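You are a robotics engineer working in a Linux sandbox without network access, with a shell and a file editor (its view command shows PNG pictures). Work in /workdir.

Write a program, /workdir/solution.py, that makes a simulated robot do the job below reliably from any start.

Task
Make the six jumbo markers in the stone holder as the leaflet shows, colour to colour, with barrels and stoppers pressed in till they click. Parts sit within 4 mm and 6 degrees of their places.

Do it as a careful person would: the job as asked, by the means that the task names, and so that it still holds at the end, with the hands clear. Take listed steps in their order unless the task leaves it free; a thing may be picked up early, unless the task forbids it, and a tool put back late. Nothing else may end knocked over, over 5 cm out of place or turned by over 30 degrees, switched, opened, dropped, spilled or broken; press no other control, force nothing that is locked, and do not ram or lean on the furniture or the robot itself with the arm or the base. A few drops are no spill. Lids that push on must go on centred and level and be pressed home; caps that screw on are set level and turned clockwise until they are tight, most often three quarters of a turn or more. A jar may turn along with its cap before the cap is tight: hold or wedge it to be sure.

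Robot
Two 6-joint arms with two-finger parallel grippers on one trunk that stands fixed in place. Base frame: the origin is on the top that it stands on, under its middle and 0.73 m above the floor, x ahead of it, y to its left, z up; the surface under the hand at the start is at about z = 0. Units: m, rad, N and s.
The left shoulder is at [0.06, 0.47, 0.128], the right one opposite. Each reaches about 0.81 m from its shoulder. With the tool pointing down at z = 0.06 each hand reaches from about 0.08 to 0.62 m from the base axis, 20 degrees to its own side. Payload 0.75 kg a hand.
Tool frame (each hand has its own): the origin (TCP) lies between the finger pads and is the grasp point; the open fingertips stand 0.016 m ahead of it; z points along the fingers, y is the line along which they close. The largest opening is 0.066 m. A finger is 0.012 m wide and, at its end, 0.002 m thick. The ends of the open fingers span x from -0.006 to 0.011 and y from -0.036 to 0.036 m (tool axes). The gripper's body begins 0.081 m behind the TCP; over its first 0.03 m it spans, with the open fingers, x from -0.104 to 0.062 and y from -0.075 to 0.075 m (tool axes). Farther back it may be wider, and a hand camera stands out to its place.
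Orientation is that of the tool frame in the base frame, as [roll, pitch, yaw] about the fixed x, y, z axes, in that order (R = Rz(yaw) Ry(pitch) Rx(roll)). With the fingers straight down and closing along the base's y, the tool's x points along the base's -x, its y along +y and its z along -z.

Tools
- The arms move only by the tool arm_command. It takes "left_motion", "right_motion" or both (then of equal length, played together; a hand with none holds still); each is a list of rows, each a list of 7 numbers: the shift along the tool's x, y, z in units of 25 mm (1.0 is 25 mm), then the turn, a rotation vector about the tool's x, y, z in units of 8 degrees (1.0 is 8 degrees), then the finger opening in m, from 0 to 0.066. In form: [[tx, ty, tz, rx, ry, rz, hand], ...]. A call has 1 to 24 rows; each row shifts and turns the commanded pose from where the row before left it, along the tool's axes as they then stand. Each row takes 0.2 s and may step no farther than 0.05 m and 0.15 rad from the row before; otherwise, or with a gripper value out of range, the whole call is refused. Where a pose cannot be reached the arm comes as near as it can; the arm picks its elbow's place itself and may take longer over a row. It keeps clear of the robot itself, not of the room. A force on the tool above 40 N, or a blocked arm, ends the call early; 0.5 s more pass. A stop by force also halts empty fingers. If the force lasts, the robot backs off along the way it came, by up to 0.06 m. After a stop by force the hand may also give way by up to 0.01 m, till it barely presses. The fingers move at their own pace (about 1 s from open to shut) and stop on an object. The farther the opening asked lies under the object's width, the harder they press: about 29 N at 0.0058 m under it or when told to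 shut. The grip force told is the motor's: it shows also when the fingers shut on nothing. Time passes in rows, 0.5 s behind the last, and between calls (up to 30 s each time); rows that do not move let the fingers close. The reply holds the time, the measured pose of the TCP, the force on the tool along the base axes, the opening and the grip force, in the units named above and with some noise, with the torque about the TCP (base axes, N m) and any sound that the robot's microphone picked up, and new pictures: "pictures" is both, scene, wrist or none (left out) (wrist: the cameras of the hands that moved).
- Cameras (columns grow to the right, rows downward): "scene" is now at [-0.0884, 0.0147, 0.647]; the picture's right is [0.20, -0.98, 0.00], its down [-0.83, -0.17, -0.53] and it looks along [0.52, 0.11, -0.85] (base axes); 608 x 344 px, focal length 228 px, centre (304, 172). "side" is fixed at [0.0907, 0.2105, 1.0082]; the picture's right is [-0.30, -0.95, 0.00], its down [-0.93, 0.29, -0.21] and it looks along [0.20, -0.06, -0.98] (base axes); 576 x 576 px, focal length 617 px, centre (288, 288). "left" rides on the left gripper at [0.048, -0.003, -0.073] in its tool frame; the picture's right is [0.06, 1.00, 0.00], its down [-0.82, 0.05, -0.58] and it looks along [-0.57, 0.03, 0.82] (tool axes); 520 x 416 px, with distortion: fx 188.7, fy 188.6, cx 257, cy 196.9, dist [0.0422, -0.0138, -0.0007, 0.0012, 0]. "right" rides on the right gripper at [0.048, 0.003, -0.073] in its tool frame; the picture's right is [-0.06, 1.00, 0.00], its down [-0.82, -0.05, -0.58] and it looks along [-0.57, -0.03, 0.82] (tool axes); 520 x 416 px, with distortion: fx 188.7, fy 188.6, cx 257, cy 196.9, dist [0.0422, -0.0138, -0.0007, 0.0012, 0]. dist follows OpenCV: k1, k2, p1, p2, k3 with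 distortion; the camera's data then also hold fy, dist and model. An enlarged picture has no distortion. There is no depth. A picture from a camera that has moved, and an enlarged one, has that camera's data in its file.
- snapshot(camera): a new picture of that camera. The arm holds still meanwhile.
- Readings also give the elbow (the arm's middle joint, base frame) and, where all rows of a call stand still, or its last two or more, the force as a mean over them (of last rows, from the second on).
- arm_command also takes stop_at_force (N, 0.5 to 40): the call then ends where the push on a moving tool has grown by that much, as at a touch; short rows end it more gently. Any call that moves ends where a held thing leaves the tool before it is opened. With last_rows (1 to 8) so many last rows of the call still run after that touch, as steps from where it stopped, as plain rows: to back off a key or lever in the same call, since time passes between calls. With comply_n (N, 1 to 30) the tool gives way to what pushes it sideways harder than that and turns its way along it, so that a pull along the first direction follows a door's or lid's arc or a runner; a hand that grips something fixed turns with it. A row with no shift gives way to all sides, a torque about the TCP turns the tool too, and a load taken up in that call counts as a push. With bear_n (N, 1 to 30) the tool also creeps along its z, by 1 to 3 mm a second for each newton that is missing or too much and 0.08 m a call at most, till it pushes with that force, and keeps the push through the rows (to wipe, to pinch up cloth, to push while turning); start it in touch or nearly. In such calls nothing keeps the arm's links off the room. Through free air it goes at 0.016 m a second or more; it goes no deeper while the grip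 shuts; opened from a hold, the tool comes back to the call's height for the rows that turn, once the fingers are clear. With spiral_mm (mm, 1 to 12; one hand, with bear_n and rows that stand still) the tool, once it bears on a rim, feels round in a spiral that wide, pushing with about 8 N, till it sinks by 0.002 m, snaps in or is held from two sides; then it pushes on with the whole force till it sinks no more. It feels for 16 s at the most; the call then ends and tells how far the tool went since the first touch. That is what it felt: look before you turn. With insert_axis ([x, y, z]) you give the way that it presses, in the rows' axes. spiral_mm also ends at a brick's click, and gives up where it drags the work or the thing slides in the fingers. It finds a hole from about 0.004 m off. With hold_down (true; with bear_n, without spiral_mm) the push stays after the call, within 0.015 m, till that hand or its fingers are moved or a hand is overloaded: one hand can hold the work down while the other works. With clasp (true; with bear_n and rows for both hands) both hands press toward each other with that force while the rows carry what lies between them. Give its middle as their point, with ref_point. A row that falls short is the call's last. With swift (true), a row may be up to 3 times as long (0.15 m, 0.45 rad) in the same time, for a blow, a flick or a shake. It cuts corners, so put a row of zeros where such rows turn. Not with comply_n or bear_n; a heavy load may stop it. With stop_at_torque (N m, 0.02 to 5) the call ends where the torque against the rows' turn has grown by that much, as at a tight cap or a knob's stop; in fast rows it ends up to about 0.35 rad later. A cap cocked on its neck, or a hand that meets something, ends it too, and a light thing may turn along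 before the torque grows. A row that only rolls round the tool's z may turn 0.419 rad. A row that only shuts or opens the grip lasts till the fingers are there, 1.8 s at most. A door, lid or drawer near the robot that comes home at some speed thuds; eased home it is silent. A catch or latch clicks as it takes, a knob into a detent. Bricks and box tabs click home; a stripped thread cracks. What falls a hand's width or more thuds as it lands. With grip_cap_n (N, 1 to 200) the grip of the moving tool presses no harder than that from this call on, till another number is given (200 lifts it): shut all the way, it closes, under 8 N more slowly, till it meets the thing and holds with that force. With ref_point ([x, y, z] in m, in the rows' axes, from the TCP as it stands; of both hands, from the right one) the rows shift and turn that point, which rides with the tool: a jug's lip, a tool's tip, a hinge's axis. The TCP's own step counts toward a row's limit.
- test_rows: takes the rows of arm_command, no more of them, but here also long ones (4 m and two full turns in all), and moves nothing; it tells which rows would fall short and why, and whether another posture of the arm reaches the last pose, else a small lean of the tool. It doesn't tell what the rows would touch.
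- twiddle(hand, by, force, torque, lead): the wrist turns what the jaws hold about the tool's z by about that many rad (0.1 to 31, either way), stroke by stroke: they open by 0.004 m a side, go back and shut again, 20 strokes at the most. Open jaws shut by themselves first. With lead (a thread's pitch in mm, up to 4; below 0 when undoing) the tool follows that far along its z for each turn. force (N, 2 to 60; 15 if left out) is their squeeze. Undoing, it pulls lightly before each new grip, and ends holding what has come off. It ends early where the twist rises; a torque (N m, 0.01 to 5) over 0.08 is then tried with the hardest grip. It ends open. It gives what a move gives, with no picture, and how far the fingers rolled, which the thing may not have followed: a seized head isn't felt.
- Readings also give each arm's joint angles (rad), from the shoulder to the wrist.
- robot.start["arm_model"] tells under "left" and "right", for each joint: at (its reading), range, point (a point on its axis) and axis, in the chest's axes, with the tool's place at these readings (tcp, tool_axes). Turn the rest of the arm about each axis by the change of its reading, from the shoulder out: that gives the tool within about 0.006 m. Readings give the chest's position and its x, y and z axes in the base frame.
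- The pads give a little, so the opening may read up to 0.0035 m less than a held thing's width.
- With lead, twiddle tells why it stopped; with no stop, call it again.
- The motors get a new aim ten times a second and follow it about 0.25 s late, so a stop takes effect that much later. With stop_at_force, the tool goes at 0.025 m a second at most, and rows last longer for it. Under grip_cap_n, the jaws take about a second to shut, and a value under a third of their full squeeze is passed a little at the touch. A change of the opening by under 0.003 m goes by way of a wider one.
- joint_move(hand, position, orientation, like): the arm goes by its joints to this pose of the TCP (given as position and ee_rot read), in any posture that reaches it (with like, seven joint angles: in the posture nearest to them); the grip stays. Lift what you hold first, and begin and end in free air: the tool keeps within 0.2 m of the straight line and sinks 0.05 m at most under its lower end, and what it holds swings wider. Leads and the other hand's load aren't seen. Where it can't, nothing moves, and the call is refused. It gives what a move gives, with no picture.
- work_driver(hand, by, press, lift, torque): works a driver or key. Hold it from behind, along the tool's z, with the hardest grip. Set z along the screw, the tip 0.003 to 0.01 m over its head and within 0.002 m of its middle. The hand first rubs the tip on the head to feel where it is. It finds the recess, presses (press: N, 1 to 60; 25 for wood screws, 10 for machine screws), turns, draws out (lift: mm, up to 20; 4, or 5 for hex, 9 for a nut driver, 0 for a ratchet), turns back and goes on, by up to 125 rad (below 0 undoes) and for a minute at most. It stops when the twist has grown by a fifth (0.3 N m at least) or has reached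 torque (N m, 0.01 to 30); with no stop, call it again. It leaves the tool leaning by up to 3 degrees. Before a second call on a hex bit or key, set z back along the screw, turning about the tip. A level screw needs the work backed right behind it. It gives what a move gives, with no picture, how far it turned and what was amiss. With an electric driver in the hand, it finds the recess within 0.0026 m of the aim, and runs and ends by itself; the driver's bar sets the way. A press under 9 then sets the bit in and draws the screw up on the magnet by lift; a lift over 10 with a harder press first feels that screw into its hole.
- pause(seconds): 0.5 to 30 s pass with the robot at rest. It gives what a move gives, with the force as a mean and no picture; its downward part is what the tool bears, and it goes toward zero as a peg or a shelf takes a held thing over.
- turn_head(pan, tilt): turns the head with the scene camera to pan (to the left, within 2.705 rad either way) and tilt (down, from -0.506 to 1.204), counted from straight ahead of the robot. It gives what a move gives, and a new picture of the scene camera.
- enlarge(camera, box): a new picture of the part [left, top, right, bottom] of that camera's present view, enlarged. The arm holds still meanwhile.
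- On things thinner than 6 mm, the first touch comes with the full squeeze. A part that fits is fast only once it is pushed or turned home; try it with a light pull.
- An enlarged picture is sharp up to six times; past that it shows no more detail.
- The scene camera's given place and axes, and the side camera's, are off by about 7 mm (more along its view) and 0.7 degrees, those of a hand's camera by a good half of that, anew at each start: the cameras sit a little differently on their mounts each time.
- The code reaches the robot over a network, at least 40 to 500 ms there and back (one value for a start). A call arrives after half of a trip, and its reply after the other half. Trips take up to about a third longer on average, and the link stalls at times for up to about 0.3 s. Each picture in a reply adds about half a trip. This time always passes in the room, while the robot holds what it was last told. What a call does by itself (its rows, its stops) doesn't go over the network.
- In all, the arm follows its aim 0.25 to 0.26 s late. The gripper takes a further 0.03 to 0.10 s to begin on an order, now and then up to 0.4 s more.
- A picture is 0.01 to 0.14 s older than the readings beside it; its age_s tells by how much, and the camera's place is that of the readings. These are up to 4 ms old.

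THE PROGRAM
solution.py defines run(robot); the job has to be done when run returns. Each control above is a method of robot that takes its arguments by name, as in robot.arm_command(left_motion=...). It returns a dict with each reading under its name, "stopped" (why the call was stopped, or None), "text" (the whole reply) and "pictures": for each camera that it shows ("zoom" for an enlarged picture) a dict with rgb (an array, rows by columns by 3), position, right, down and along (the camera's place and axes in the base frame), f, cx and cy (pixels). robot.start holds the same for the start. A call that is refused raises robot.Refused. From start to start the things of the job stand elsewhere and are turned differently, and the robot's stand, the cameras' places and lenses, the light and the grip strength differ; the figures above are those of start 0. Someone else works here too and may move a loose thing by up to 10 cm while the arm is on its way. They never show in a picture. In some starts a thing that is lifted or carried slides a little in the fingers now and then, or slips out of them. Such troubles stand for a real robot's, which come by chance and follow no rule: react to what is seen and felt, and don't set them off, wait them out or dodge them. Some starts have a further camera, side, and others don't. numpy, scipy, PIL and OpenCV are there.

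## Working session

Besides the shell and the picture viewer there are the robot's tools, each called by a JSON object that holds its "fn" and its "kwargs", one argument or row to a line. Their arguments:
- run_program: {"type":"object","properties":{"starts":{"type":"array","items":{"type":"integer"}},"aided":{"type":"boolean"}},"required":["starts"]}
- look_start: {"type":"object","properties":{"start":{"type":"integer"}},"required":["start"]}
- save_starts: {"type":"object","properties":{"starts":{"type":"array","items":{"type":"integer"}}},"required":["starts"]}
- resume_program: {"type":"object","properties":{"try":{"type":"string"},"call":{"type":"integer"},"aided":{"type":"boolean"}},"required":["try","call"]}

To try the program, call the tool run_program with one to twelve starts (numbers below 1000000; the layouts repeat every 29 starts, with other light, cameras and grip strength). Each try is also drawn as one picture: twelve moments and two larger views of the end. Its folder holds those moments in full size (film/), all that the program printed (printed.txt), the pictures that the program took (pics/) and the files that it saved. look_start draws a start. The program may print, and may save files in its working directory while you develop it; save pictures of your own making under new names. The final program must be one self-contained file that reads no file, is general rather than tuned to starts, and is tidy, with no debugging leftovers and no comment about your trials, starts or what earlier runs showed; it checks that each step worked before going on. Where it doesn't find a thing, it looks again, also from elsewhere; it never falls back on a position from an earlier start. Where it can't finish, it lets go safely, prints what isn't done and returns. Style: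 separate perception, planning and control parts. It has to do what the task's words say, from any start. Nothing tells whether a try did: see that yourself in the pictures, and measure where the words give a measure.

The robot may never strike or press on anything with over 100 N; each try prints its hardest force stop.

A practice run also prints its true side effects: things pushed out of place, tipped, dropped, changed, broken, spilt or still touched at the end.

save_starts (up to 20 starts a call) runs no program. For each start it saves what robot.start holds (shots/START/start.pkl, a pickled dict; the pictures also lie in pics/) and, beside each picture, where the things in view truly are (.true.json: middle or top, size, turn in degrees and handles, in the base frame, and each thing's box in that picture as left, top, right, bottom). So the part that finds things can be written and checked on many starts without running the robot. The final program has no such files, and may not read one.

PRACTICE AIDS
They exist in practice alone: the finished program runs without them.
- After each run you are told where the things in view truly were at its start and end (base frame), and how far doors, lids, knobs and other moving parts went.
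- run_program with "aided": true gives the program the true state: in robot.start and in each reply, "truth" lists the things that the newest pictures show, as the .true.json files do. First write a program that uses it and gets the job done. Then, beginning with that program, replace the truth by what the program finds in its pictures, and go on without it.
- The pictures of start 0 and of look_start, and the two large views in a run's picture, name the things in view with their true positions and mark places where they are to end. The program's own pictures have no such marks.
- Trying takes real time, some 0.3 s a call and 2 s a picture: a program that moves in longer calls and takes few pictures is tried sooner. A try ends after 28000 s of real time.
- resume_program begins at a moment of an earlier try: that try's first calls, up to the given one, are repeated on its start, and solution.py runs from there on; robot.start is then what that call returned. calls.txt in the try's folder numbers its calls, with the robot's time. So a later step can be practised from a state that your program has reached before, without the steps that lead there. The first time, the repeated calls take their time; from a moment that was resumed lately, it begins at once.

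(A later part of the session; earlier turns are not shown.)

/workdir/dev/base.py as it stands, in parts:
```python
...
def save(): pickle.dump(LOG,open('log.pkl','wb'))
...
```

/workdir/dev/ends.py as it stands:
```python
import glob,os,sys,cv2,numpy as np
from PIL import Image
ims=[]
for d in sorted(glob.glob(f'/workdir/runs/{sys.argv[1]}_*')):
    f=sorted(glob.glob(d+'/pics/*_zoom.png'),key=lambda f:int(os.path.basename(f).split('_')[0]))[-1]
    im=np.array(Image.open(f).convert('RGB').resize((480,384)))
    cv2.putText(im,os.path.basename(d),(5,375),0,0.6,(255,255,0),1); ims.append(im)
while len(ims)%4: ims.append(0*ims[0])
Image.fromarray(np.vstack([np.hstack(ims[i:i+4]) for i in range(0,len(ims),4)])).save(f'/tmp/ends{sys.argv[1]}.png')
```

View /tmp/strip.png

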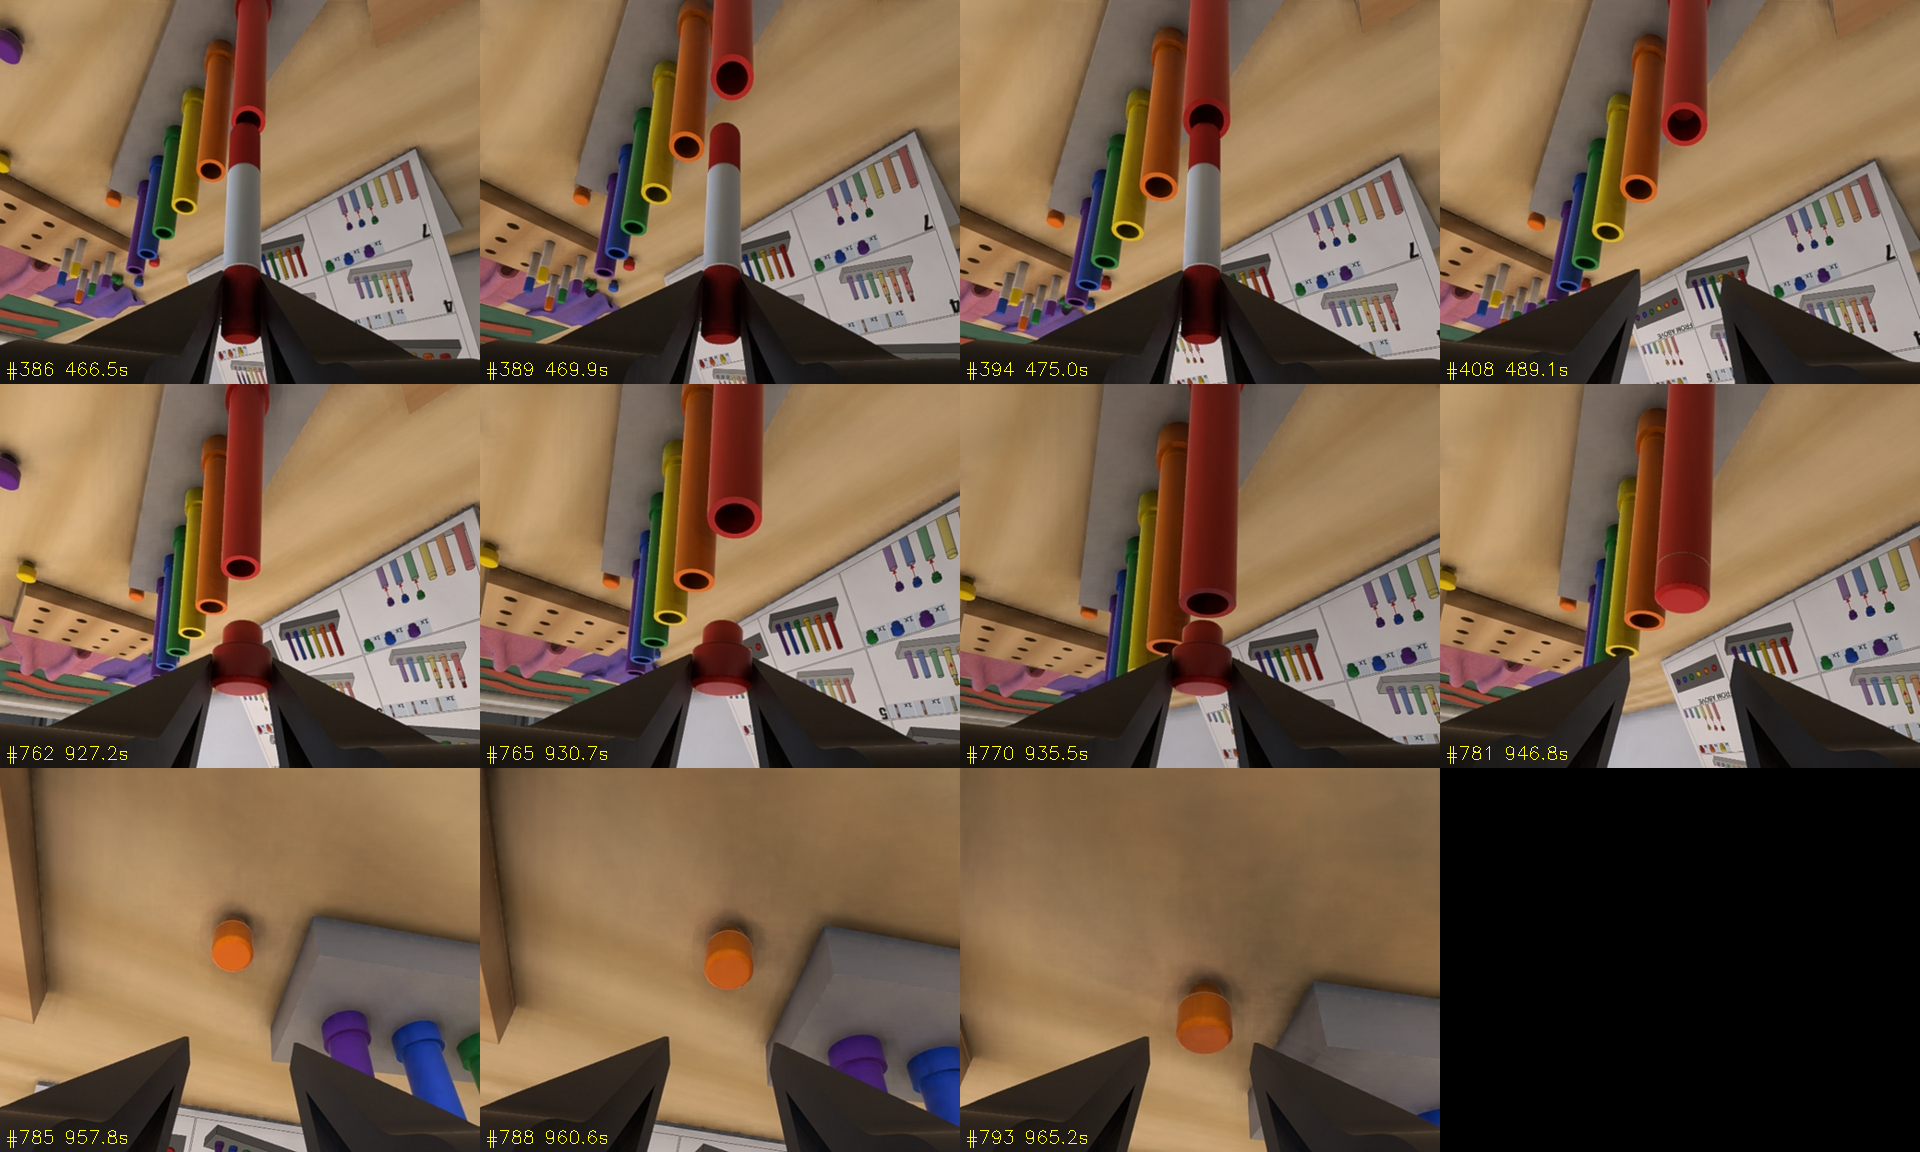

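View /tmp/ends037.png

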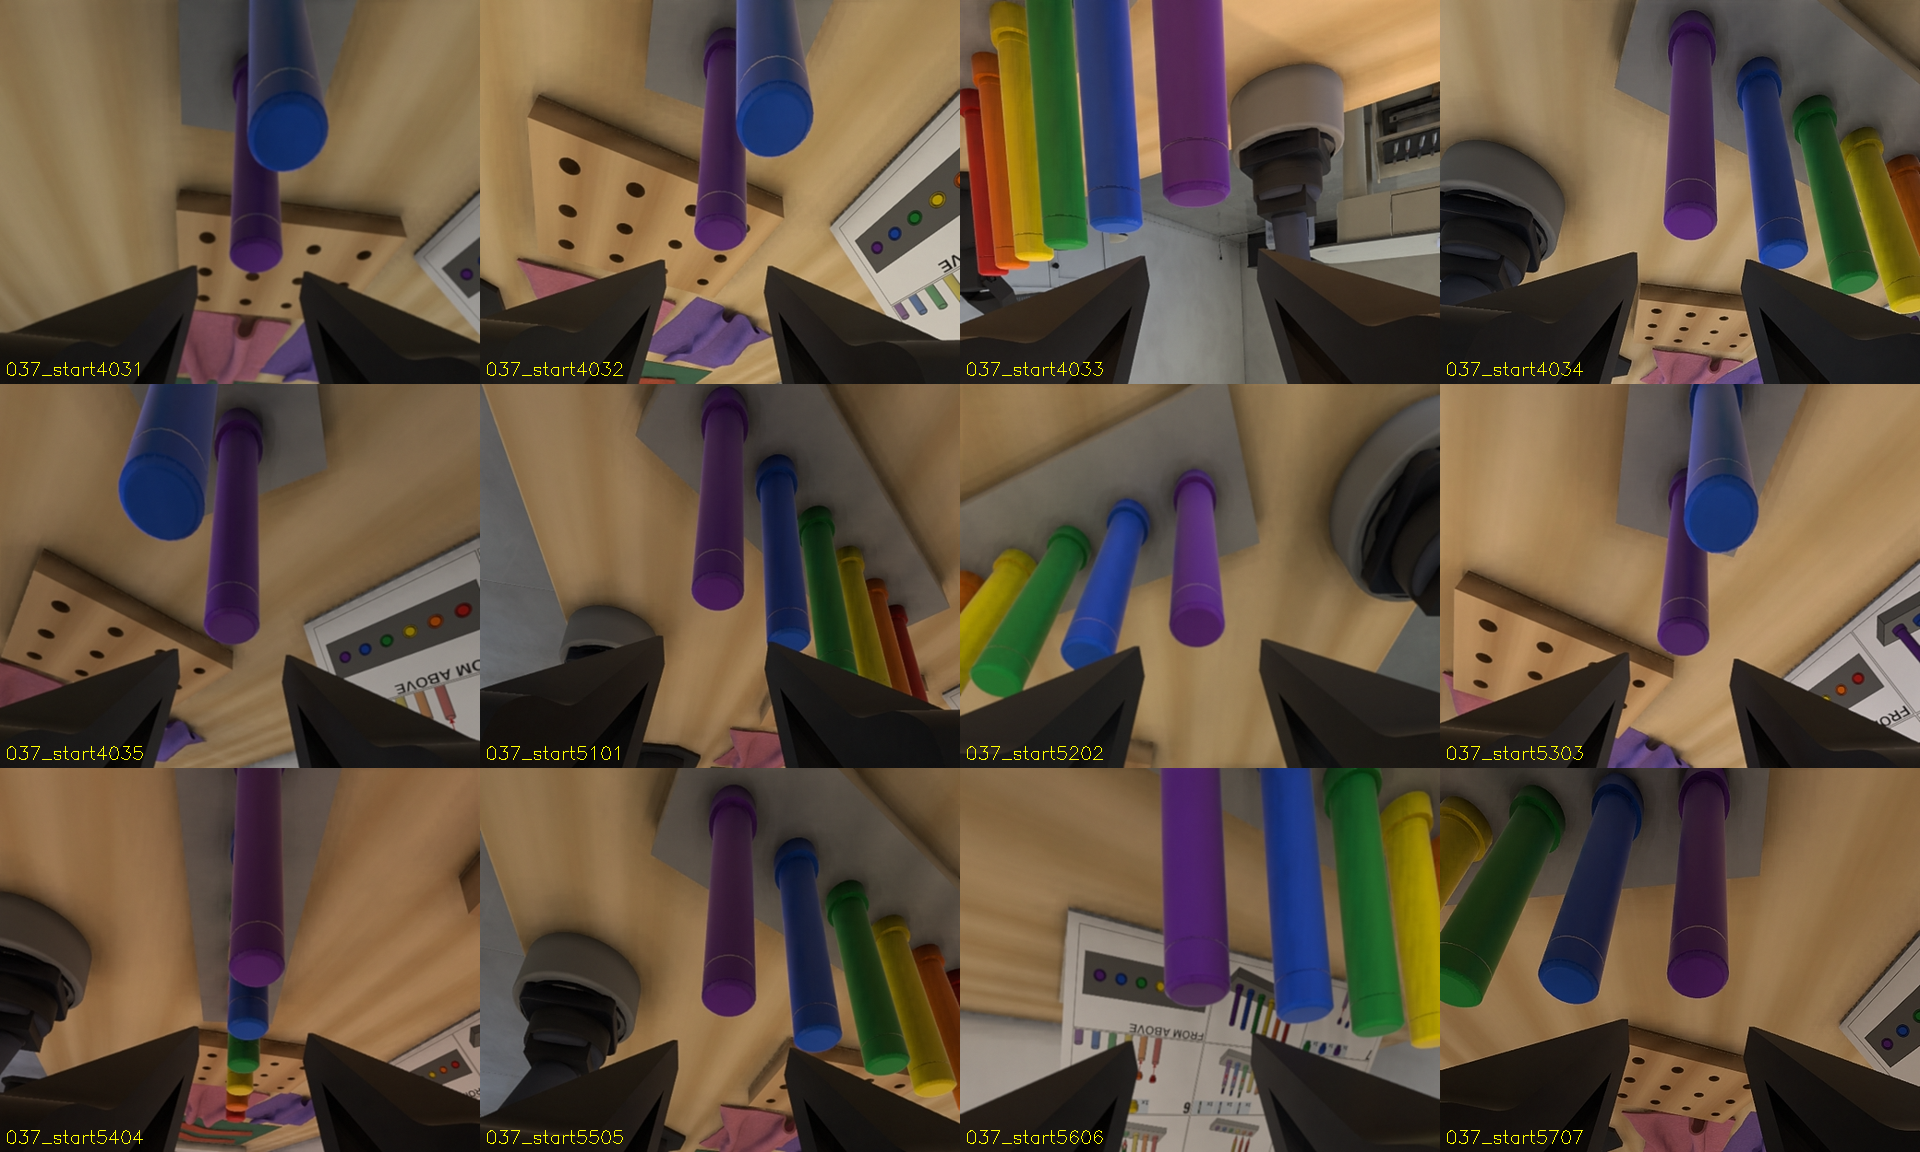

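```bash
cd /workdir && python3 - <<'E'
import glob,os,numpy as np
from PIL import Image
d='/workdir/runs/037_start5303'
L=[l.split() for l in open(d+'/calls.txt')]
en=[int(l[0]) for l in L if l[-1]=='enlarge']
fs=sorted(glob.glob(d+'/pics/*_zoom.png'),key=lambda f:int(os.path.basename(f).split('_')[0]))[-len(en):]
out=[]
for c,(u,v) in ((389,(252,78)),(408,(244,124))):
    im=Image.open(fs[en.index(c)]).convert('RGB'); s=im.width/480
    a=np.array(im.crop((int((u-45)*s),int((v-45)*s),int((u+45)*s),int((v+45)*s))).resize((450,450),Image.BICUBIC))/255.
    out.append((a**0.6*255).astype('uint8'))
Image.fromarray(np.hstack(out)).save('/tmp/bore.png')
E
grep -n "no way to take" -B30 -A14 solution.py | sed -n 1,110p; grep -n turn_head runs/037_start5505/calls.txt; for d in runs/03*_start*; do n=${d##*start}; if [ $((n % 29)) -eq 24 ]; then echo $d; grep -c "no way to take" $d/printed.txt; tail -1 $d/printed.txt; fi; done
```

```text
2035-        look = self.look_at(host.pose.p, part.shape.length / 2 + 0.03)
2036-        if not look.shows_bore(host):
2037-            part.put(*look.search_seats(part, [self.world.final_seat(part)]))
2038-        elif part.shape is CORE:
2039-            part.fitted = look.shows_core(host)
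2040-        if rack_seats and not (part.fitted or part.local):
2041-            look = self.look_at(np.mean([seat.pose.p for seat in rack_seats], axis=0), 0.1)
2042-            part.put(*look.search_seats(part, rack_seats))
2043-        for tried, spot in enumerate(self.planner.search_spots(part)):
2044-            if part.fitted or part.local:
2045-                break
2046-            part.put(self.look_at(spot, 0.18).search(part, None if tried else spot))
2047-        if not (part.fitted or part.local):
2048-            part.vain_searches += 1
2049-            raise Trouble(f"the {part.name} is nowhere in sight")
2050-
2051-    def heed_sounds(self, part):
2052-        """A barrel or stopper in its seat is only fitted if the last thing heard of it was its click."""
2053-        for hand in self.hands.values():
2054-            if hand.arm.sounds:
2055-                part.clicked, hand.arm.sounds = hand.arm.clicked, []
2056-        if part.shape.clicks and part.block is self.world.holder:
2057-            part.fitted = part.clicked
2058-
2059-    # ---------------------------------------------------------------- moving parts
2060-
2061-    def move(self, part):
2062-        """Take a part and bring it into its marker, or to where the next move can."""
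2063-        move = self.planner.plan(part)
2064-        if not move:
2065:            print(f"there is no way to take the {part.name} where it seems to be; looking again")
2066-            self.surveyed = not part.block  # a loose part is then sought from close by
2067-            part.doubt_place()
2068-            return
2069-        hand = self.use(move.side)
2070-        try:
2071-            hand.take(part, move.grip)
2072-        except Trouble:
2073-            part.failed_takes += (move,)
2074-            raise
2075-        self.carry(hand, move.seat)
2076-
2077-    def carry(self, hand, seat):
2078-        """Bring the held part into a seat, or if that keeps failing, set it down somewhere."""
2079-        part = hand.held
7:7 11.6 s turn_head
297:297 351.2 s turn_head
580:580 696.4 s turn_head
runs/031_start24
1
<run_path>.Trouble: the right arm stopped: out of reach
runs/033_start3040
0
All six markers are made.
runs/036_start4026
1
All six markers are made.
runs/037_start5505
1
All six markers are made.
```

View /tmp/bore.png

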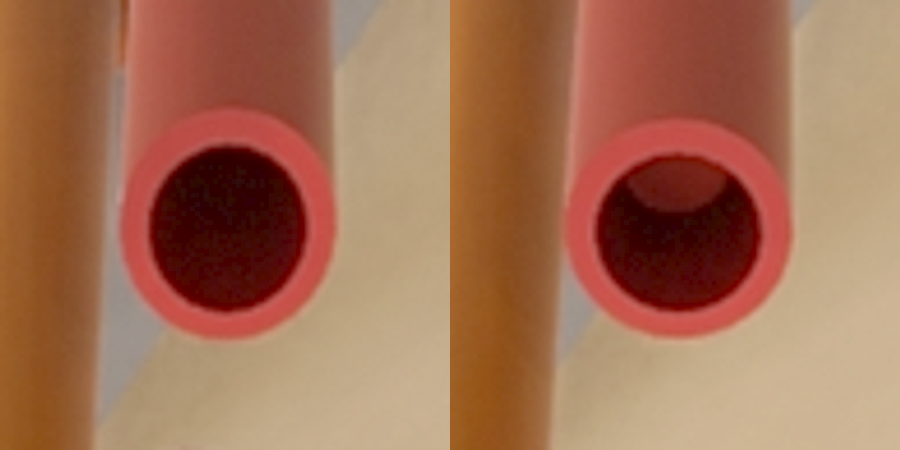

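{"fn": "run_program", "kwargs": {
  "starts": [6027,6056,6085,6114,6143,6172,70001,181818,292929,434343,767676,888888]
}}

```text
start 6027: the program ran to its end; ended at 1241 s after 935 calls; force stops 0; side effects: none; picture: runs/038_start6027/film.png
truly, at the start (base frame, m): stone marker holder middle [0.195, 0.139, 0.02], turned 164.0 degrees; red ink core middle [0.347, -0.153, 0.047], turned -90.0 degrees; orange ink core middle [0.395, -0.153, 0.047], turned -90.0 degrees; yellow ink core middle [0.347, -0.057, 0.047], turned -90.0 degrees; green ink core middle [0.395, -0.105, 0.047], turned -90.0 degrees; blue ink core middle [0.347, -0.105, 0.047], turned -90.0 degrees; purple ink core middle [0.395, -0.057, 0.047], turned -90.0 degrees; red marker barrel middle [0.294, 0.387, 0.071], turned -81.0 degrees; red end stopper middle [0.462, -0.175, 0.011], turned 168.0 degrees; orange marker barrel middle [0.239, 0.427, 0.071], turned -82.0 degrees; orange end stopper middle [0.284, 0.059, 0.01], turned -11.0 degrees; yellow marker barrel middle [0.301, 0.34, 0.071], turned -81.0 degrees; yellow end stopper middle [0.329, 0.017, 0.011], turned -24.0 degrees; green marker barrel middle [0.253, 0.332, 0.071], turned -81.0 degrees; green end stopper middle [0.286, -0.211, 0.011], turned 92.0 degrees; blue marker barrel middle [0.286, 0.435, 0.071], turned -81.0 degrees
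truly, at the end (base frame, m): stone marker holder middle [0.195, 0.139, 0.02], turned 164.0 degrees; red ink core middle [0.295, 0.11, 0.087], turned -21.0 degrees; orange ink core middle [0.256, 0.122, 0.087], turned -28.0 degrees; yellow ink core middle [0.215, 0.132, 0.087], turned -93.0 degrees; green ink core middle [0.176, 0.147, 0.087], turned -113.0 degrees; blue ink core middle [0.134, 0.155, 0.087], turned -97.0 degrees; purple ink core middle [0.095, 0.168, 0.087], turned -101.0 degrees; red marker barrel middle [0.296, 0.109, 0.075], turned -152.0 degrees; red end stopper middle [0.296, 0.109, 0.142], turned -110.0 degrees; orange marker barrel middle [0.256, 0.122, 0.075], turned -124.0 degrees; orange end stopper middle [0.256, 0.122, 0.142], turned -93.0 degrees; yellow marker barrel middle [0.215, 0.133, 0.075], turned -139.0 degrees; yellow end stopper middle [0.215, 0.133, 0.142], turned -59.0 degrees; green marker barrel middle [0.175, 0.146, 0.075], turned -75.0 degrees; green end stopper middle [0.175, 0.146, 0.142], turned 26.0 degrees; blue marker barrel middle [0.134, 0.156, 0.075], turned -128.0 degrees
All six markers are made.

start 6056: the program ran to its end; ended at 1096 s after 938 calls; force stops 0; side effects: none; picture: runs/038_start6056/film.png
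truly, at the start (base frame, m): stone marker holder middle [0.195, 0.139, 0.02], turned 164.0 degrees; red ink core middle [0.347, -0.153, 0.047], turned -90.0 degrees; orange ink core middle [0.395, -0.153, 0.047], turned -90.0 degrees; yellow ink core middle [0.347, -0.057, 0.047], turned -90.0 degrees; green ink core middle [0.395, -0.105, 0.047], turned -90.0 degrees; blue ink core middle [0.347, -0.105, 0.047], turned -90.0 degrees; purple ink core middle [0.395, -0.057, 0.047], turned -90.0 degrees; red marker barrel middle [0.294, 0.387, 0.071], turned -81.0 degrees; red end stopper middle [0.462, -0.175, 0.011], turned 168.0 degrees; orange marker barrel middle [0.239, 0.427, 0.071], turned -80.0 degrees; orange end stopper middle [0.284, 0.059, 0.01], turned -11.0 degrees; yellow marker barrel middle [0.301, 0.34, 0.071], turned -81.0 degrees; yellow end stopper middle [0.329, 0.017, 0.011], turned -24.0 degrees; green marker barrel middle [0.253, 0.332, 0.071], turned -81.0 degrees; green end stopper middle [0.286, -0.211, 0.011], turned 92.0 degrees; blue marker barrel middle [0.286, 0.435, 0.071], turned -81.0 degrees
truly, at the end (base frame, m): stone marker holder middle [0.195, 0.139, 0.02], turned 164.0 degrees; red ink core middle [0.296, 0.11, 0.087], turned -37.0 degrees; orange ink core middle [0.255, 0.12, 0.087], turned -28.0 degrees; yellow ink core middle [0.214, 0.133, 0.087], turned -82.0 degrees; green ink core middle [0.174, 0.145, 0.087], turned -93.0 degrees; blue ink core middle [0.134, 0.157, 0.087], turned -93.0 degrees; purple ink core middle [0.093, 0.168, 0.087], turned -99.0 degrees; red marker barrel middle [0.296, 0.11, 0.075], turned -153.0 degrees; red end stopper middle [0.296, 0.11, 0.142], turned -122.0 degrees; orange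 marker barrel middle [0.255, 0.121, 0.075], turned -124.0 degrees; orange end stopper middle [0.255, 0.121, 0.142], turned -85.0 degrees; yellow marker barrel middle [0.215, 0.133, 0.075], turned -141.0 degrees; yellow end stopper middle [0.215, 0.133, 0.142], turned -58.0 degrees; green marker barrel middle [0.175, 0.145, 0.075], turned -79.0 degrees; green end stopper middle [0.175, 0.145, 0.142], turned 31.0 degrees; blue marker barrel middle [0.135, 0.157, 0.075], turned -128.0 degrees
All six markers are made.

start 6085: the program ran to its end; ended at 946 s after 904 calls; force stops 0; side effects: none; picture: runs/038_start6085/film.png
truly, at the start (base frame, m): stone marker holder middle [0.195, 0.139, 0.02], turned 164.0 degrees; red ink core middle [0.347, -0.153, 0.047], turned -90.0 degrees; orange ink core middle [0.395, -0.153, 0.047], turned -90.0 degrees; yellow ink core middle [0.347, -0.057, 0.047], turned -90.0 degrees; green ink core middle [0.395, -0.105, 0.047], turned -90.0 degrees; blue ink core middle [0.347, -0.105, 0.047], turned -90.0 degrees; purple ink core middle [0.395, -0.057, 0.047], turned -90.0 degrees; red marker barrel middle [0.294, 0.387, 0.071], turned -81.0 degrees; red end stopper middle [0.462, -0.175, 0.011], turned 168.0 degrees; orange marker barrel middle [0.239, 0.427, 0.071], turned -82.0 degrees; orange end stopper middle [0.284, 0.059, 0.01], turned -11.0 degrees; yellow marker barrel middle [0.301, 0.34, 0.071], turned -81.0 degrees; yellow end stopper middle [0.329, 0.017, 0.011], turned -24.0 degrees; green marker barrel middle [0.253, 0.332, 0.071], turned -81.0 degrees; green end stopper middle [0.286, -0.211, 0.011], turned 92.0 degrees; blue marker barrel middle [0.286, 0.435, 0.071], turned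 -81.0 degrees
truly, at the end (base frame, m): stone marker holder middle [0.195, 0.139, 0.02], turned 164.0 degrees; red ink core middle [0.295, 0.11, 0.087], turned -35.0 degrees; orange ink core middle [0.256, 0.121, 0.087], turned -28.0 degrees; yellow ink core middle [0.216, 0.133, 0.087], turned -88.0 degrees; green ink core middle [0.174, 0.145, 0.087], turned -96.0 degrees; blue ink core middle [0.135, 0.157, 0.087], turned -106.0 degrees; purple ink core middle [0.095, 0.167, 0.087], turned -111.0 degrees; red marker barrel middle [0.296, 0.11, 0.075], turned -152.0 degrees; red end stopper middle [0.296, 0.11, 0.142], turned -121.0 degrees; orange marker barrel middle [0.256, 0.122, 0.075], turned -113.0 degrees; orange end stopper middle [0.256, 0.122, 0.142], turned -115.0 degrees; yellow marker barrel middle [0.215, 0.133, 0.075], turned -139.0 degrees; yellow end stopper middle [0.215, 0.133, 0.142], turned -55.0 degrees; green marker barrel middle [0.175, 0.144, 0.075], turned -74.0 degrees; green end stopper middle [0.174, 0.144, 0.142], turned 62.0 degrees; blue marker barrel middle [0.135, 0.156, 0.075], turned -130.0 degrees
All six markers are made.

start 6114: the program ran to its end; ended at 1037 s after 976 calls; force stops 0; side effects: none; picture: runs/038_start6114/film.png
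truly, at the start (base frame, m): stone marker holder middle [0.195, 0.139, 0.02], turned 164.0 degrees; red ink core middle [0.347, -0.153, 0.047], turned -90.0 degrees; orange ink core middle [0.395, -0.153, 0.047], turned -90.0 degrees; yellow ink core middle [0.347, -0.057, 0.047], turned -90.0 degrees; green ink core middle [0.395, -0.105, 0.047], turned -90.0 degrees; blue ink core middle [0.347, -0.105, 0.047], turned -90.0 degrees; purple ink core middle [0.395, -0.057, 0.047], turned -90.0 degrees; red marker barrel middle [0.294, 0.387, 0.071], turned -81.0 degrees; red end stopper middle [0.462, -0.175, 0.011], turned 168.0 degrees; orange marker barrel middle [0.239, 0.427, 0.071], turned -78.0 degrees; orange end stopper middle [0.284, 0.059, 0.01], turned -11.0 degrees; yellow marker barrel middle [0.301, 0.34, 0.071], turned -81.0 degrees; yellow end stopper middle [0.329, 0.017, 0.011], turned -24.0 degrees; green marker barrel middle [0.253, 0.332, 0.071], turned -81.0 degrees; green end stopper middle [0.286, -0.211, 0.011], turned 92.0 degrees; blue marker barrel middle [0.286, 0.435, 0.071], turned -81.0 degrees
truly, at the end (base frame, m): stone marker holder middle [0.195, 0.139, 0.02], turned 164.0 degrees; red ink core middle [0.296, 0.11, 0.087], turned -103.0 degrees; orange ink core middle [0.255, 0.122, 0.087], turned -27.0 degrees; yellow ink core middle [0.215, 0.132, 0.087], turned -88.0 degrees; green ink core middle [0.174, 0.145, 0.087], turned -96.0 degrees; blue ink core middle [0.135, 0.156, 0.087], turned -102.0 degrees; purple ink core middle [0.095, 0.168, 0.087], turned -106.0 degrees; red marker barrel middle [0.296, 0.11, 0.075], turned -153.0 degrees; red end stopper middle [0.296, 0.11, 0.142], turned -124.0 degrees;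 orange marker barrel middle [0.256, 0.121, 0.075], turned -111.0 degrees; orange end stopper middle [0.256, 0.12, 0.142], turned 171.0 degrees; yellow marker barrel middle [0.215, 0.133, 0.075], turned -125.0 degrees; yellow end stopper middle [0.215, 0.133, 0.142], turned -55.0 degrees; green marker barrel middle [0.175, 0.145, 0.075], turned -76.0 degrees; green end stopper middle [0.175, 0.144, 0.142], turned 27.0 degrees; blue marker barrel middle [0.134, 0.156, 0.075], turned -125.0 degrees
there is no way to take the orange stopper where it seems to be; looking again
All six markers are made.

start 6143: the program ran to its end; ended at 995 s after 985 calls; force stops 0; side effects: none; picture: runs/038_start6143/film.png
truly, at the start (base frame, m): stone marker holder middle [0.195, 0.139, 0.02], turned 164.0 degrees; red ink core middle [0.347, -0.153, 0.047], turned -90.0 degrees; orange ink core middle [0.395, -0.153, 0.047], turned -90.0 degrees; yellow ink core middle [0.347, -0.057, 0.047], turned -90.0 degrees; green ink core middle [0.395, -0.105, 0.047], turned -90.0 degrees; blue ink core middle [0.347, -0.105, 0.047], turned -90.0 degrees; purple ink core middle [0.395, -0.057, 0.047], turned -90.0 degrees; red marker barrel middle [0.294, 0.387, 0.071], turned -81.0 degrees; red end stopper middle [0.462, -0.175, 0.011], turned 168.0 degrees; orange marker barrel middle [0.239, 0.427, 0.071], turned -81.0 degrees; orange end stopper middle [0.284, 0.059, 0.01], turned -11.0 degrees; yellow marker barrel middle [0.301, 0.34, 0.071], turned -81.0 degrees; yellow end stopper middle [0.329, 0.017, 0.011], turned -24.0 degrees; green marker barrel middle [0.253, 0.332, 0.071], turned -81.0 degrees; green end stopper middle [0.286, -0.211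, 0.011], turned 92.0 degrees; blue marker barrel middle [0.286, 0.435, 0.071], turned -81.0 degrees
truly, at the end (base frame, m): stone marker holder middle [0.195, 0.139, 0.02], turned 164.0 degrees; red ink core middle [0.296, 0.111, 0.087], turned -116.0 degrees; orange ink core middle [0.255, 0.121, 0.087], turned -29.0 degrees; yellow ink core middle [0.216, 0.134, 0.087], turned -94.0 degrees; green ink core middle [0.175, 0.145, 0.087], turned -107.0 degrees; blue ink core middle [0.133, 0.156, 0.087], turned -97.0 degrees; purple ink core middle [0.095, 0.168, 0.087], turned -109.0 degrees; red marker barrel middle [0.296, 0.11, 0.075], turned -152.0 degrees; red end stopper middle [0.297, 0.11, 0.142], turned -118.0 degrees; orange marker barrel middle [0.255, 0.122, 0.075], turned -117.0 degrees; orange end stopper middle [0.255, 0.122, 0.142], turned -89.0 degrees; yellow marker barrel middle [0.215, 0.133, 0.075], turned -126.0 degrees; yellow end stopper middle [0.215, 0.133, 0.142], turned -58.0 degrees; green marker barrel middle [0.175, 0.145, 0.075], turned -82.0 degrees; green end stopper middle [0.175, 0.146, 0.142], turned 35.0 degrees; blue marker barrel middle [0.134, 0.157, 0.075], turned -126.0 degrees
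All six markers are made.

start 6172: the program ran to its end; ended at 976 s after 956 calls; force stops 0; side effects: none; picture: runs/038_start6172/film.png
truly, at the start (base frame, m): stone marker holder middle [0.195, 0.139, 0.02], turned 164.0 degrees; red ink core middle [0.347, -0.153, 0.047], turned -90.0 degrees; orange ink core middle [0.395, -0.153, 0.047], turned -90.0 degrees; yellow ink core middle [0.347, -0.057, 0.047], turned -90.0 degrees; green ink core middle [0.395, -0.105, 0.047], turned -90.0 degrees; blue ink core middle [0.347, -0.105, 0.047], turned -90.0 degrees; purple ink core middle [0.395, -0.057, 0.047], turned -90.0 degrees; red marker barrel middle [0.294, 0.387, 0.071], turned -81.0 degrees; red end stopper middle [0.462, -0.175, 0.011], turned 168.0 degrees; orange marker barrel middle [0.239, 0.427, 0.071], turned -82.0 degrees; orange end stopper middle [0.284, 0.059, 0.01], turned -11.0 degrees; yellow marker barrel middle [0.301, 0.34, 0.071], turned -81.0 degrees; yellow end stopper middle [0.329, 0.017, 0.011], turned -24.0 degrees; green marker barrel middle [0.253, 0.332, 0.071], turned -81.0 degrees; green end stopper middle [0.286, -0.211, 0.011], turned 92.0 degrees; blue marker barrel middle [0.286, 0.435, 0.071], turned -81.0 degrees
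truly, at the end (base frame, m): stone marker holder middle [0.195, 0.139, 0.02], turned 164.0 degrees; red ink core middle [0.296, 0.109, 0.087], turned -28.0 degrees; orange ink core middle [0.256, 0.121, 0.087], turned -14.0 degrees; yellow ink core middle [0.216, 0.133, 0.087], turned -96.0 degrees; green ink core middle [0.176, 0.145, 0.087], turned -103.0 degrees; blue ink core middle [0.135, 0.157, 0.087], turned -105.0 degrees; purple ink core middle [0.095, 0.167, 0.087], turned -105.0 degrees; red marker barrel middle [0.296, 0.11, 0.075], turned -153.0 degrees; red end stopper middle [0.296, 0.11, 0.142], turned -127.0 degrees; orange marker barrel middle [0.256, 0.122, 0.075], turned -127.0 degrees; orange end stopper middle [0.256, 0.122, 0.142], turned -78.0 degrees; yellow marker barrel middle [0.215, 0.133, 0.075], turned -137.0 degrees; yellow end stopper middle [0.215, 0.132, 0.142], turned -47.0 degrees; green marker barrel middle [0.175, 0.145, 0.075], turned -75.0 degrees; green end stopper middle [0.175, 0.144, 0.142], turned 31.0 degrees; blue marker barrel middle [0.134, 0.156, 0.075], turned -128.0 degrees
All six markers are made.

start 70001: the program ran to its end; ended at 970 s after 944 calls; force stops 0; side effects: none; picture: runs/038_start70001/film.png
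truly, at the start (base frame, m): stone marker holder middle [0.195, 0.139, 0.02], turned 164.0 degrees; red ink core middle [0.347, -0.153, 0.047], turned -90.0 degrees; orange ink core middle [0.395, -0.153, 0.047], turned -90.0 degrees; yellow ink core middle [0.347, -0.057, 0.047], turned -90.0 degrees; green ink core middle [0.395, -0.105, 0.047], turned -90.0 degrees; blue ink core middle [0.347, -0.105, 0.047], turned -90.0 degrees; purple ink core middle [0.395, -0.057, 0.047], turned -90.0 degrees; red marker barrel middle [0.294, 0.387, 0.071], turned -81.0 degrees; red end stopper middle [0.462, -0.175, 0.011], turned 168.0 degrees; orange marker barrel middle [0.239, 0.427, 0.071], turned -73.0 degrees; orange end stopper middle [0.284, 0.059, 0.01], turned -11.0 degrees; yellow marker barrel middle [0.301, 0.34, 0.071], turned -81.0 degrees; yellow end stopper middle [0.329, 0.017, 0.011], turned -24.0 degrees; green marker barrel middle [0.253, 0.332, 0.071], turned -81.0 degrees; green end stopper middle [0.286, -0.211, 0.011], turned 92.0 degrees; blue marker barrel middle [0.286, 0.435, 0.071], turned -81.0 degrees
truly, at the end (base frame, m): stone marker holder middle [0.195, 0.139, 0.02], turned 164.0 degrees; red ink core middle [0.295, 0.109, 0.087], turned -104.0 degrees; orange ink core middle [0.256, 0.122, 0.087], turned -26.0 degrees; yellow ink core middle [0.215, 0.133, 0.087], turned -89.0 degrees; green ink core middle [0.174, 0.144, 0.087], turned -87.0 degrees; blue ink core middle [0.135, 0.157, 0.087], turned -93.0 degrees; purple ink core middle [0.094, 0.167, 0.087], turned -105.0 degrees; red marker barrel middle [0.296, 0.11, 0.075], turned -152.0 degrees; red end stopper middle [0.296, 0.11, 0.142], turned -125.0 degrees;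 orange marker barrel middle [0.255, 0.122, 0.075], turned -103.0 degrees; orange end stopper middle [0.256, 0.122, 0.142], turned -101.0 degrees; yellow marker barrel middle [0.215, 0.133, 0.075], turned -137.0 degrees; yellow end stopper middle [0.215, 0.133, 0.142], turned -47.0 degrees; green marker barrel middle [0.175, 0.145, 0.075], turned -74.0 degrees; green end stopper middle [0.175, 0.144, 0.142], turned 20.0 degrees; blue marker barrel middle [0.134, 0.157, 0.075], turned -129.0 degrees
there is no way to take the orange stopper where it seems to be; looking again
All six markers are made.

start 181818: the program ran to its end; ended at 1048 s after 935 calls; force stops 0; side effects: none; picture: runs/038_start181818/film.png
truly, at the start (base frame, m): stone marker holder middle [0.256, 0.208, 0.02], turned -28.0 degrees; red ink core middle [0.312, -0.146, 0.047], turned -89.0 degrees; orange ink core middle [0.36, -0.145, 0.047], turned -89.0 degrees; yellow ink core middle [0.311, -0.05, 0.047], turned -89.0 degrees; green ink core middle [0.36, -0.098, 0.047], turned -89.0 degrees; blue ink core middle [0.312, -0.098, 0.047], turned -89.0 degrees; purple ink core middle [0.359, -0.05, 0.047], turned -89.0 degrees; red marker barrel middle [0.31, 0.403, 0.071], turned -102.0 degrees; red end stopper middle [0.31, -0.183, 0.011], turned 43.0 degrees; orange marker barrel middle [0.273, 0.46, 0.071], turned -102.0 degrees; orange end stopper middle [0.154, 0.071, 0.011], turned 85.0 degrees; yellow marker barrel middle [0.3, 0.356, 0.071], turned -102.0 degrees; yellow end stopper middle [0.424, 0.129, 0.011], turned 122.0 degrees; green marker barrel middle [0.253, 0.366, 0.071], turned -102.0 degrees; green end stopper middle [0.485, -0.106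, 0.011], turned 136.0 degrees; blue marker barrel middle [0.32, 0.45, 0.071], turned -102.0 degrees
truly, at the end (base frame, m): stone marker holder middle [0.256, 0.208, 0.02], turned -28.0 degrees; red ink core middle [0.163, 0.258, 0.087], turned -80.0 degrees; orange ink core middle [0.201, 0.238, 0.087], turned -93.0 degrees; yellow ink core middle [0.238, 0.218, 0.087], turned -77.0 degrees; green ink core middle [0.274, 0.198, 0.087], turned -61.0 degrees; blue ink core middle [0.312, 0.177, 0.087], turned -67.0 degrees; purple ink core middle [0.349, 0.158, 0.087], turned -65.0 degrees; red marker barrel middle [0.163, 0.257, 0.075], turned 175.0 degrees; red end stopper middle [0.163, 0.257, 0.142], turned -3.0 degrees; orange marker barrel middle [0.2, 0.237, 0.075], turned 120.0 degrees; orange end stopper middle [0.2, 0.237, 0.142], turned 82.0 degrees; yellow marker barrel middle [0.237, 0.217, 0.075], turned 121.0 degrees; yellow end stopper middle [0.237, 0.217, 0.142], turned -144.0 degrees; green marker barrel middle [0.275, 0.198, 0.075], turned -143.0 degrees; green end stopper middle [0.275, 0.199, 0.142], turned 100.0 degrees; blue marker barrel middle [0.311, 0.178, 0.075], turned 108.0 degrees
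All six markers are made.

start 292929: the program ran to its end; ended at 1213 s after 992 calls; force stops 0; side effects: none; picture: runs/038_start292929/film.png
truly, at the start (base frame, m): stone marker holder middle [0.286, 0.15, 0.02], turned -90.0 degrees; red ink core middle [0.362, -0.176, 0.047], turned -90.0 degrees; orange ink core middle [0.41, -0.176, 0.047], turned -90.0 degrees; yellow ink core middle [0.362, -0.08, 0.047], turned -90.0 degrees; green ink core middle [0.41, -0.128, 0.047], turned -90.0 degrees; blue ink core middle [0.362, -0.128, 0.047], turned -90.0 degrees; purple ink core middle [0.41, -0.08, 0.047], turned -90.0 degrees; red marker barrel middle [0.353, 0.429, 0.071], turned -70.0 degrees; red end stopper middle [0.277, -0.04, 0.011], turned -147.0 degrees; orange marker barrel middle [0.292, 0.458, 0.071], turned -70.0 degrees; orange end stopper middle [0.178, 0.013, 0.011], turned -59.0 degrees; yellow marker barrel middle [0.369, 0.383, 0.071], turned -70.0 degrees; yellow end stopper middle [0.218, 0.039, 0.011], turned -107.0 degrees; green marker barrel middle [0.324, 0.367, 0.071], turned -70.0 degrees; green end stopper middle [0.358, 0.07, 0.011], turned -52.0 degrees; blue marker barrel middle [0.337, 0.474, 0.071], turned -70.0 degrees
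truly, at the end (base frame, m): stone marker holder middle [0.286, 0.15, 0.02], turned -90.0 degrees; red ink core middle [0.287, 0.255, 0.087], turned -70.0 degrees; orange ink core middle [0.287, 0.213, 0.087], turned -67.0 degrees; yellow ink core middle [0.285, 0.17, 0.087], turned -77.0 degrees; green ink core middle [0.286, 0.129, 0.087], turned -119.0 degrees; blue ink core middle [0.286, 0.088, 0.087], turned -94.0 degrees; purple ink core middle [0.287, 0.045, 0.087], turned -94.0 degrees; red marker barrel middle [0.286, 0.255, 0.075], turned -130.0 degrees; red end stopper middle [0.286, 0.255, 0.142], turned 29.0 degrees; orange marker barrel middle [0.286, 0.213, 0.075], turned -13.0 degrees; orange end stopper middle [0.286, 0.213, 0.142], turned -49.0 degrees; yellow marker barrel middle [0.286, 0.171, 0.075], turned -29.0 degrees; yellow end stopper middle [0.286, 0.17, 0.142], turned -166.0 degrees; green marker barrel middle [0.286, 0.129, 0.075], turned -83.0 degrees; green end stopper middle [0.286, 0.128, 0.142], turned -10.0 degrees; blue marker barrel middle [0.286, 0.087, 0.075], turned -139.0 degrees
All six markers are made.

start 434343: the program ran to its end; ended at 891 s after 831 calls; force stops 0; side effects: none; picture: runs/038_start434343/film.png
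truly, at the start (base frame, m): stone marker holder middle [0.167, 0.11, 0.02], turned 108.0 degrees; red ink core middle [0.314, -0.205, 0.047], turned -84.0 degrees; orange ink core middle [0.361, -0.199, 0.047], turned -84.0 degrees; yellow ink core middle [0.303, -0.109, 0.047], turned -84.0 degrees; green ink core middle [0.356, -0.152, 0.047], turned -84.0 degrees; blue ink core middle [0.309, -0.157, 0.047], turned -84.0 degrees; purple ink core middle [0.351, -0.104, 0.047], turned -84.0 degrees; red marker barrel middle [0.357, 0.276, 0.071], turned -77.0 degrees; red end stopper middle [0.361, -0.29, 0.01], turned 5.0 degrees; orange marker barrel middle [0.299, 0.312, 0.071], turned -77.0 degrees; orange end stopper middle [0.28, 0.145, 0.011], turned -143.0 degrees; yellow marker barrel middle [0.367, 0.229, 0.071], turned -77.0 degrees; yellow end stopper middle [0.279, 0.107, 0.011], turned -17.0 degrees; green marker barrel middle [0.32, 0.218, 0.071], turned -77.0 degrees; green end stopper middle [0.466, -0.176, 0.011], turned 101.0 degrees; blue marker barrel middle [0.346, 0.323, 0.071], turned -77.0 degrees
truly, at the end (base frame, m): stone marker holder middle [0.167, 0.11, 0.02], turned 108.0 degrees; red ink core middle [0.199, 0.01, 0.087], turned -84.0 degrees; orange ink core middle [0.188, 0.05, 0.087], turned -18.0 degrees; yellow ink core middle [0.175, 0.09, 0.087], turned -81.0 degrees; green ink core middle [0.16, 0.13, 0.087], turned -79.0 degrees; blue ink core middle [0.148, 0.168, 0.087], turned -78.0 degrees; purple ink core middle [0.136, 0.208, 0.087], turned -78.0 degrees; red marker barrel middle [0.2, 0.01, 0.075], turned -76.0 degrees; red end stopper middle [0.2, 0.011, 0.142], turned -31.0 degrees; orange marker barrel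 middle [0.187, 0.05, 0.075], turned -115.0 degrees; orange end stopper middle [0.187, 0.05, 0.142], turned -175.0 degrees; yellow marker barrel middle [0.174, 0.09, 0.075], turned -140.0 degrees; yellow end stopper middle [0.174, 0.089, 0.142], turned -25.0 degrees; green marker barrel middle [0.161, 0.13, 0.075], turned -102.0 degrees; green end stopper middle [0.161, 0.13, 0.142], turned -177.0 degrees; blue marker barrel middle [0.148, 0.169, 0.075], turned -128.0 degrees
All six markers are made.

start 767676: the program ran to its end; ended at 908 s after 940 calls; force stops 0; side effects: none; picture: runs/038_start767676/film.png
truly, at the start (base frame, m): stone marker holder middle [0.256, 0.208, 0.02], turned -28.0 degrees; red ink core middle [0.312, -0.146, 0.047], turned -89.0 degrees; orange ink core middle [0.36, -0.145, 0.047], turned -89.0 degrees; yellow ink core middle [0.311, -0.05, 0.047], turned -89.0 degrees; green ink core middle [0.36, -0.098, 0.047], turned -89.0 degrees; blue ink core middle [0.312, -0.098, 0.047], turned -89.0 degrees; purple ink core middle [0.359, -0.05, 0.047], turned -89.0 degrees; red marker barrel middle [0.31, 0.403, 0.071], turned -102.0 degrees; red end stopper middle [0.31, -0.183, 0.011], turned 43.0 degrees; orange marker barrel middle [0.273, 0.46, 0.071], turned -102.0 degrees; orange end stopper middle [0.154, 0.071, 0.011], turned 85.0 degrees; yellow marker barrel middle [0.3, 0.356, 0.071], turned -102.0 degrees; yellow end stopper middle [0.424, 0.129, 0.011], turned 122.0 degrees; green marker barrel middle [0.253, 0.366, 0.071], turned -102.0 degrees; green end stopper middle [0.485, -0.106, 0.011], turned 136.0 degrees; blue marker barrel middle [0.32, 0.45, 0.071], turned -102.0 degrees
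truly, at the end (base frame, m): stone marker holder middle [0.256, 0.208, 0.02], turned -28.0 degrees; red ink core middle [0.164, 0.256, 0.087], turned -69.0 degrees; orange ink core middle [0.201, 0.237, 0.087], turned -71.0 degrees; yellow ink core middle [0.238, 0.218, 0.087], turned -109.0 degrees; green ink core middle [0.274, 0.198, 0.087], turned -43.0 degrees; blue ink core middle [0.312, 0.178, 0.087], turned -82.0 degrees; purple ink core middle [0.349, 0.159, 0.087], turned -51.0 degrees; red marker barrel middle [0.163, 0.257, 0.075], turned -162.0 degrees; red end stopper middle [0.163, 0.257, 0.142], turned 27.0 degrees; orange marker barrel middle [0.2, 0.237, 0.075], turned -115.0 degrees; orange end stopper middle [0.2, 0.237, 0.142], turned 90.0 degrees; yellow marker barrel middle [0.237, 0.217, 0.075], turned -128.0 degrees; yellow end stopper middle [0.238, 0.217, 0.142], turned -140.0 degrees; green marker barrel middle [0.275, 0.198, 0.075], turned -102.0 degrees; green end stopper middle [0.275, 0.198, 0.142], turned 109.0 degrees; blue marker barrel middle [0.311, 0.178, 0.075], turned 98.0 degrees
All six markers are made.

start 888888: the program ran to its end; ended at 1021 s after 969 calls; force stops 0; side effects: none; picture: runs/038_start888888/film.png
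truly, at the start (base frame, m): stone marker holder middle [0.283, 0.05, 0.02], turned -90.0 degrees; red ink core middle [0.284, -0.25, 0.047], turned -87.0 degrees; orange ink core middle [0.332, -0.248, 0.047], turned -87.0 degrees; yellow ink core middle [0.279, -0.154, 0.047], turned -87.0 degrees; green ink core middle [0.329, -0.2, 0.047], turned -87.0 degrees; blue ink core middle [0.281, -0.202, 0.047], turned -87.0 degrees; purple ink core middle [0.326, -0.152, 0.047], turned -87.0 degrees; red marker barrel middle [0.196, 0.308, 0.071], turned -127.0 degrees; red end stopper middle [0.208, -0.022, 0.011], turned -105.0 degrees; orange marker barrel middle [0.187, 0.375, 0.071], turned -127.0 degrees; orange end stopper middle [0.256, -0.313, 0.011], turned -33.0 degrees; yellow marker barrel middle [0.167, 0.27, 0.071], turned -127.0 degrees; yellow end stopper middle [0.347, -0.063, 0.011], turned -105.0 degrees; green marker barrel middle [0.129, 0.299, 0.071], turned -127.0 degrees; green end stopper middle [0.406, 0.03, 0.011], turned -19.0 degrees; blue marker barrel middle [0.225, 0.346, 0.071], turned -127.0 degrees
truly, at the end (base frame, m): stone marker holder middle [0.283, 0.05, 0.02], turned -90.0 degrees; red ink core middle [0.282, 0.155, 0.087], turned -107.0 degrees; orange ink core middle [0.284, 0.113, 0.087], turned -9.0 degrees; yellow ink core middle [0.284, 0.072, 0.087], turned -9.0 degrees; green ink core middle [0.284, 0.028, 0.087], turned -107.0 degrees; blue ink core middle [0.284, -0.013, 0.087], turned -42.0 degrees; purple ink core middle [0.284, -0.054, 0.087], turned -57.0 degrees; red marker barrel middle [0.283, 0.155, 0.075], turned -145.0 degrees; red end stopper middle [0.283, 0.154, 0.142], turned -121.0 degrees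; orange marker barrel middle [0.283, 0.113, 0.075], turned -103.0 degrees; orange end stopper middle [0.283, 0.114, 0.142], turned -74.0 degrees; yellow marker barrel middle [0.283, 0.071, 0.075], turned -178.0 degrees; yellow end stopper middle [0.283, 0.072, 0.142], turned 175.0 degrees; green marker barrel middle [0.283, 0.029, 0.075], turned -93.0 degrees; green end stopper middle [0.283, 0.029, 0.142], turned -72.0 degrees; blue marker barrel middle [0.283, -0.012, 0.075], turned -136.0 degrees
All six markers are made.
```

```bash
cd /workdir && cmp solution.py old/final_035.py && cmp solution.py runs/038_start888888/solution.py && echo unchanged && python3 dev/ends.py 038; grep -H -v "All six markers are made." runs/03[5-8]_start*/printed.txt; grep -l "All six markers are made." runs/03[5-8]_start*/printed.txt | wc -l; for d in runs/03[5-8]_start*; do n=${d##*start}; echo $((n % 29)); done | sort -nu | wc -l
```

```text
unchanged
runs/035_start4007/printed.txt:the purple stopper is not where it was; looking again
runs/035_start4009/printed.txt:the yellow stopper is not where it was; looking again
runs/036_start4023/printed.txt:the purple ink core does not show in its place; looking again
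runs/036_start4026/printed.txt:there is no way to take the orange stopper where it seems to be; looking again
runs/037_start5505/printed.txt:there is no way to take the orange stopper where it seems to be; looking again
runs/038_start6114/printed.txt:there is no way to take the orange stopper where it seems to be; looking again
runs/038_start70001/printed.txt:there is no way to take the orange stopper where it seems to be; looking again
48
29
```

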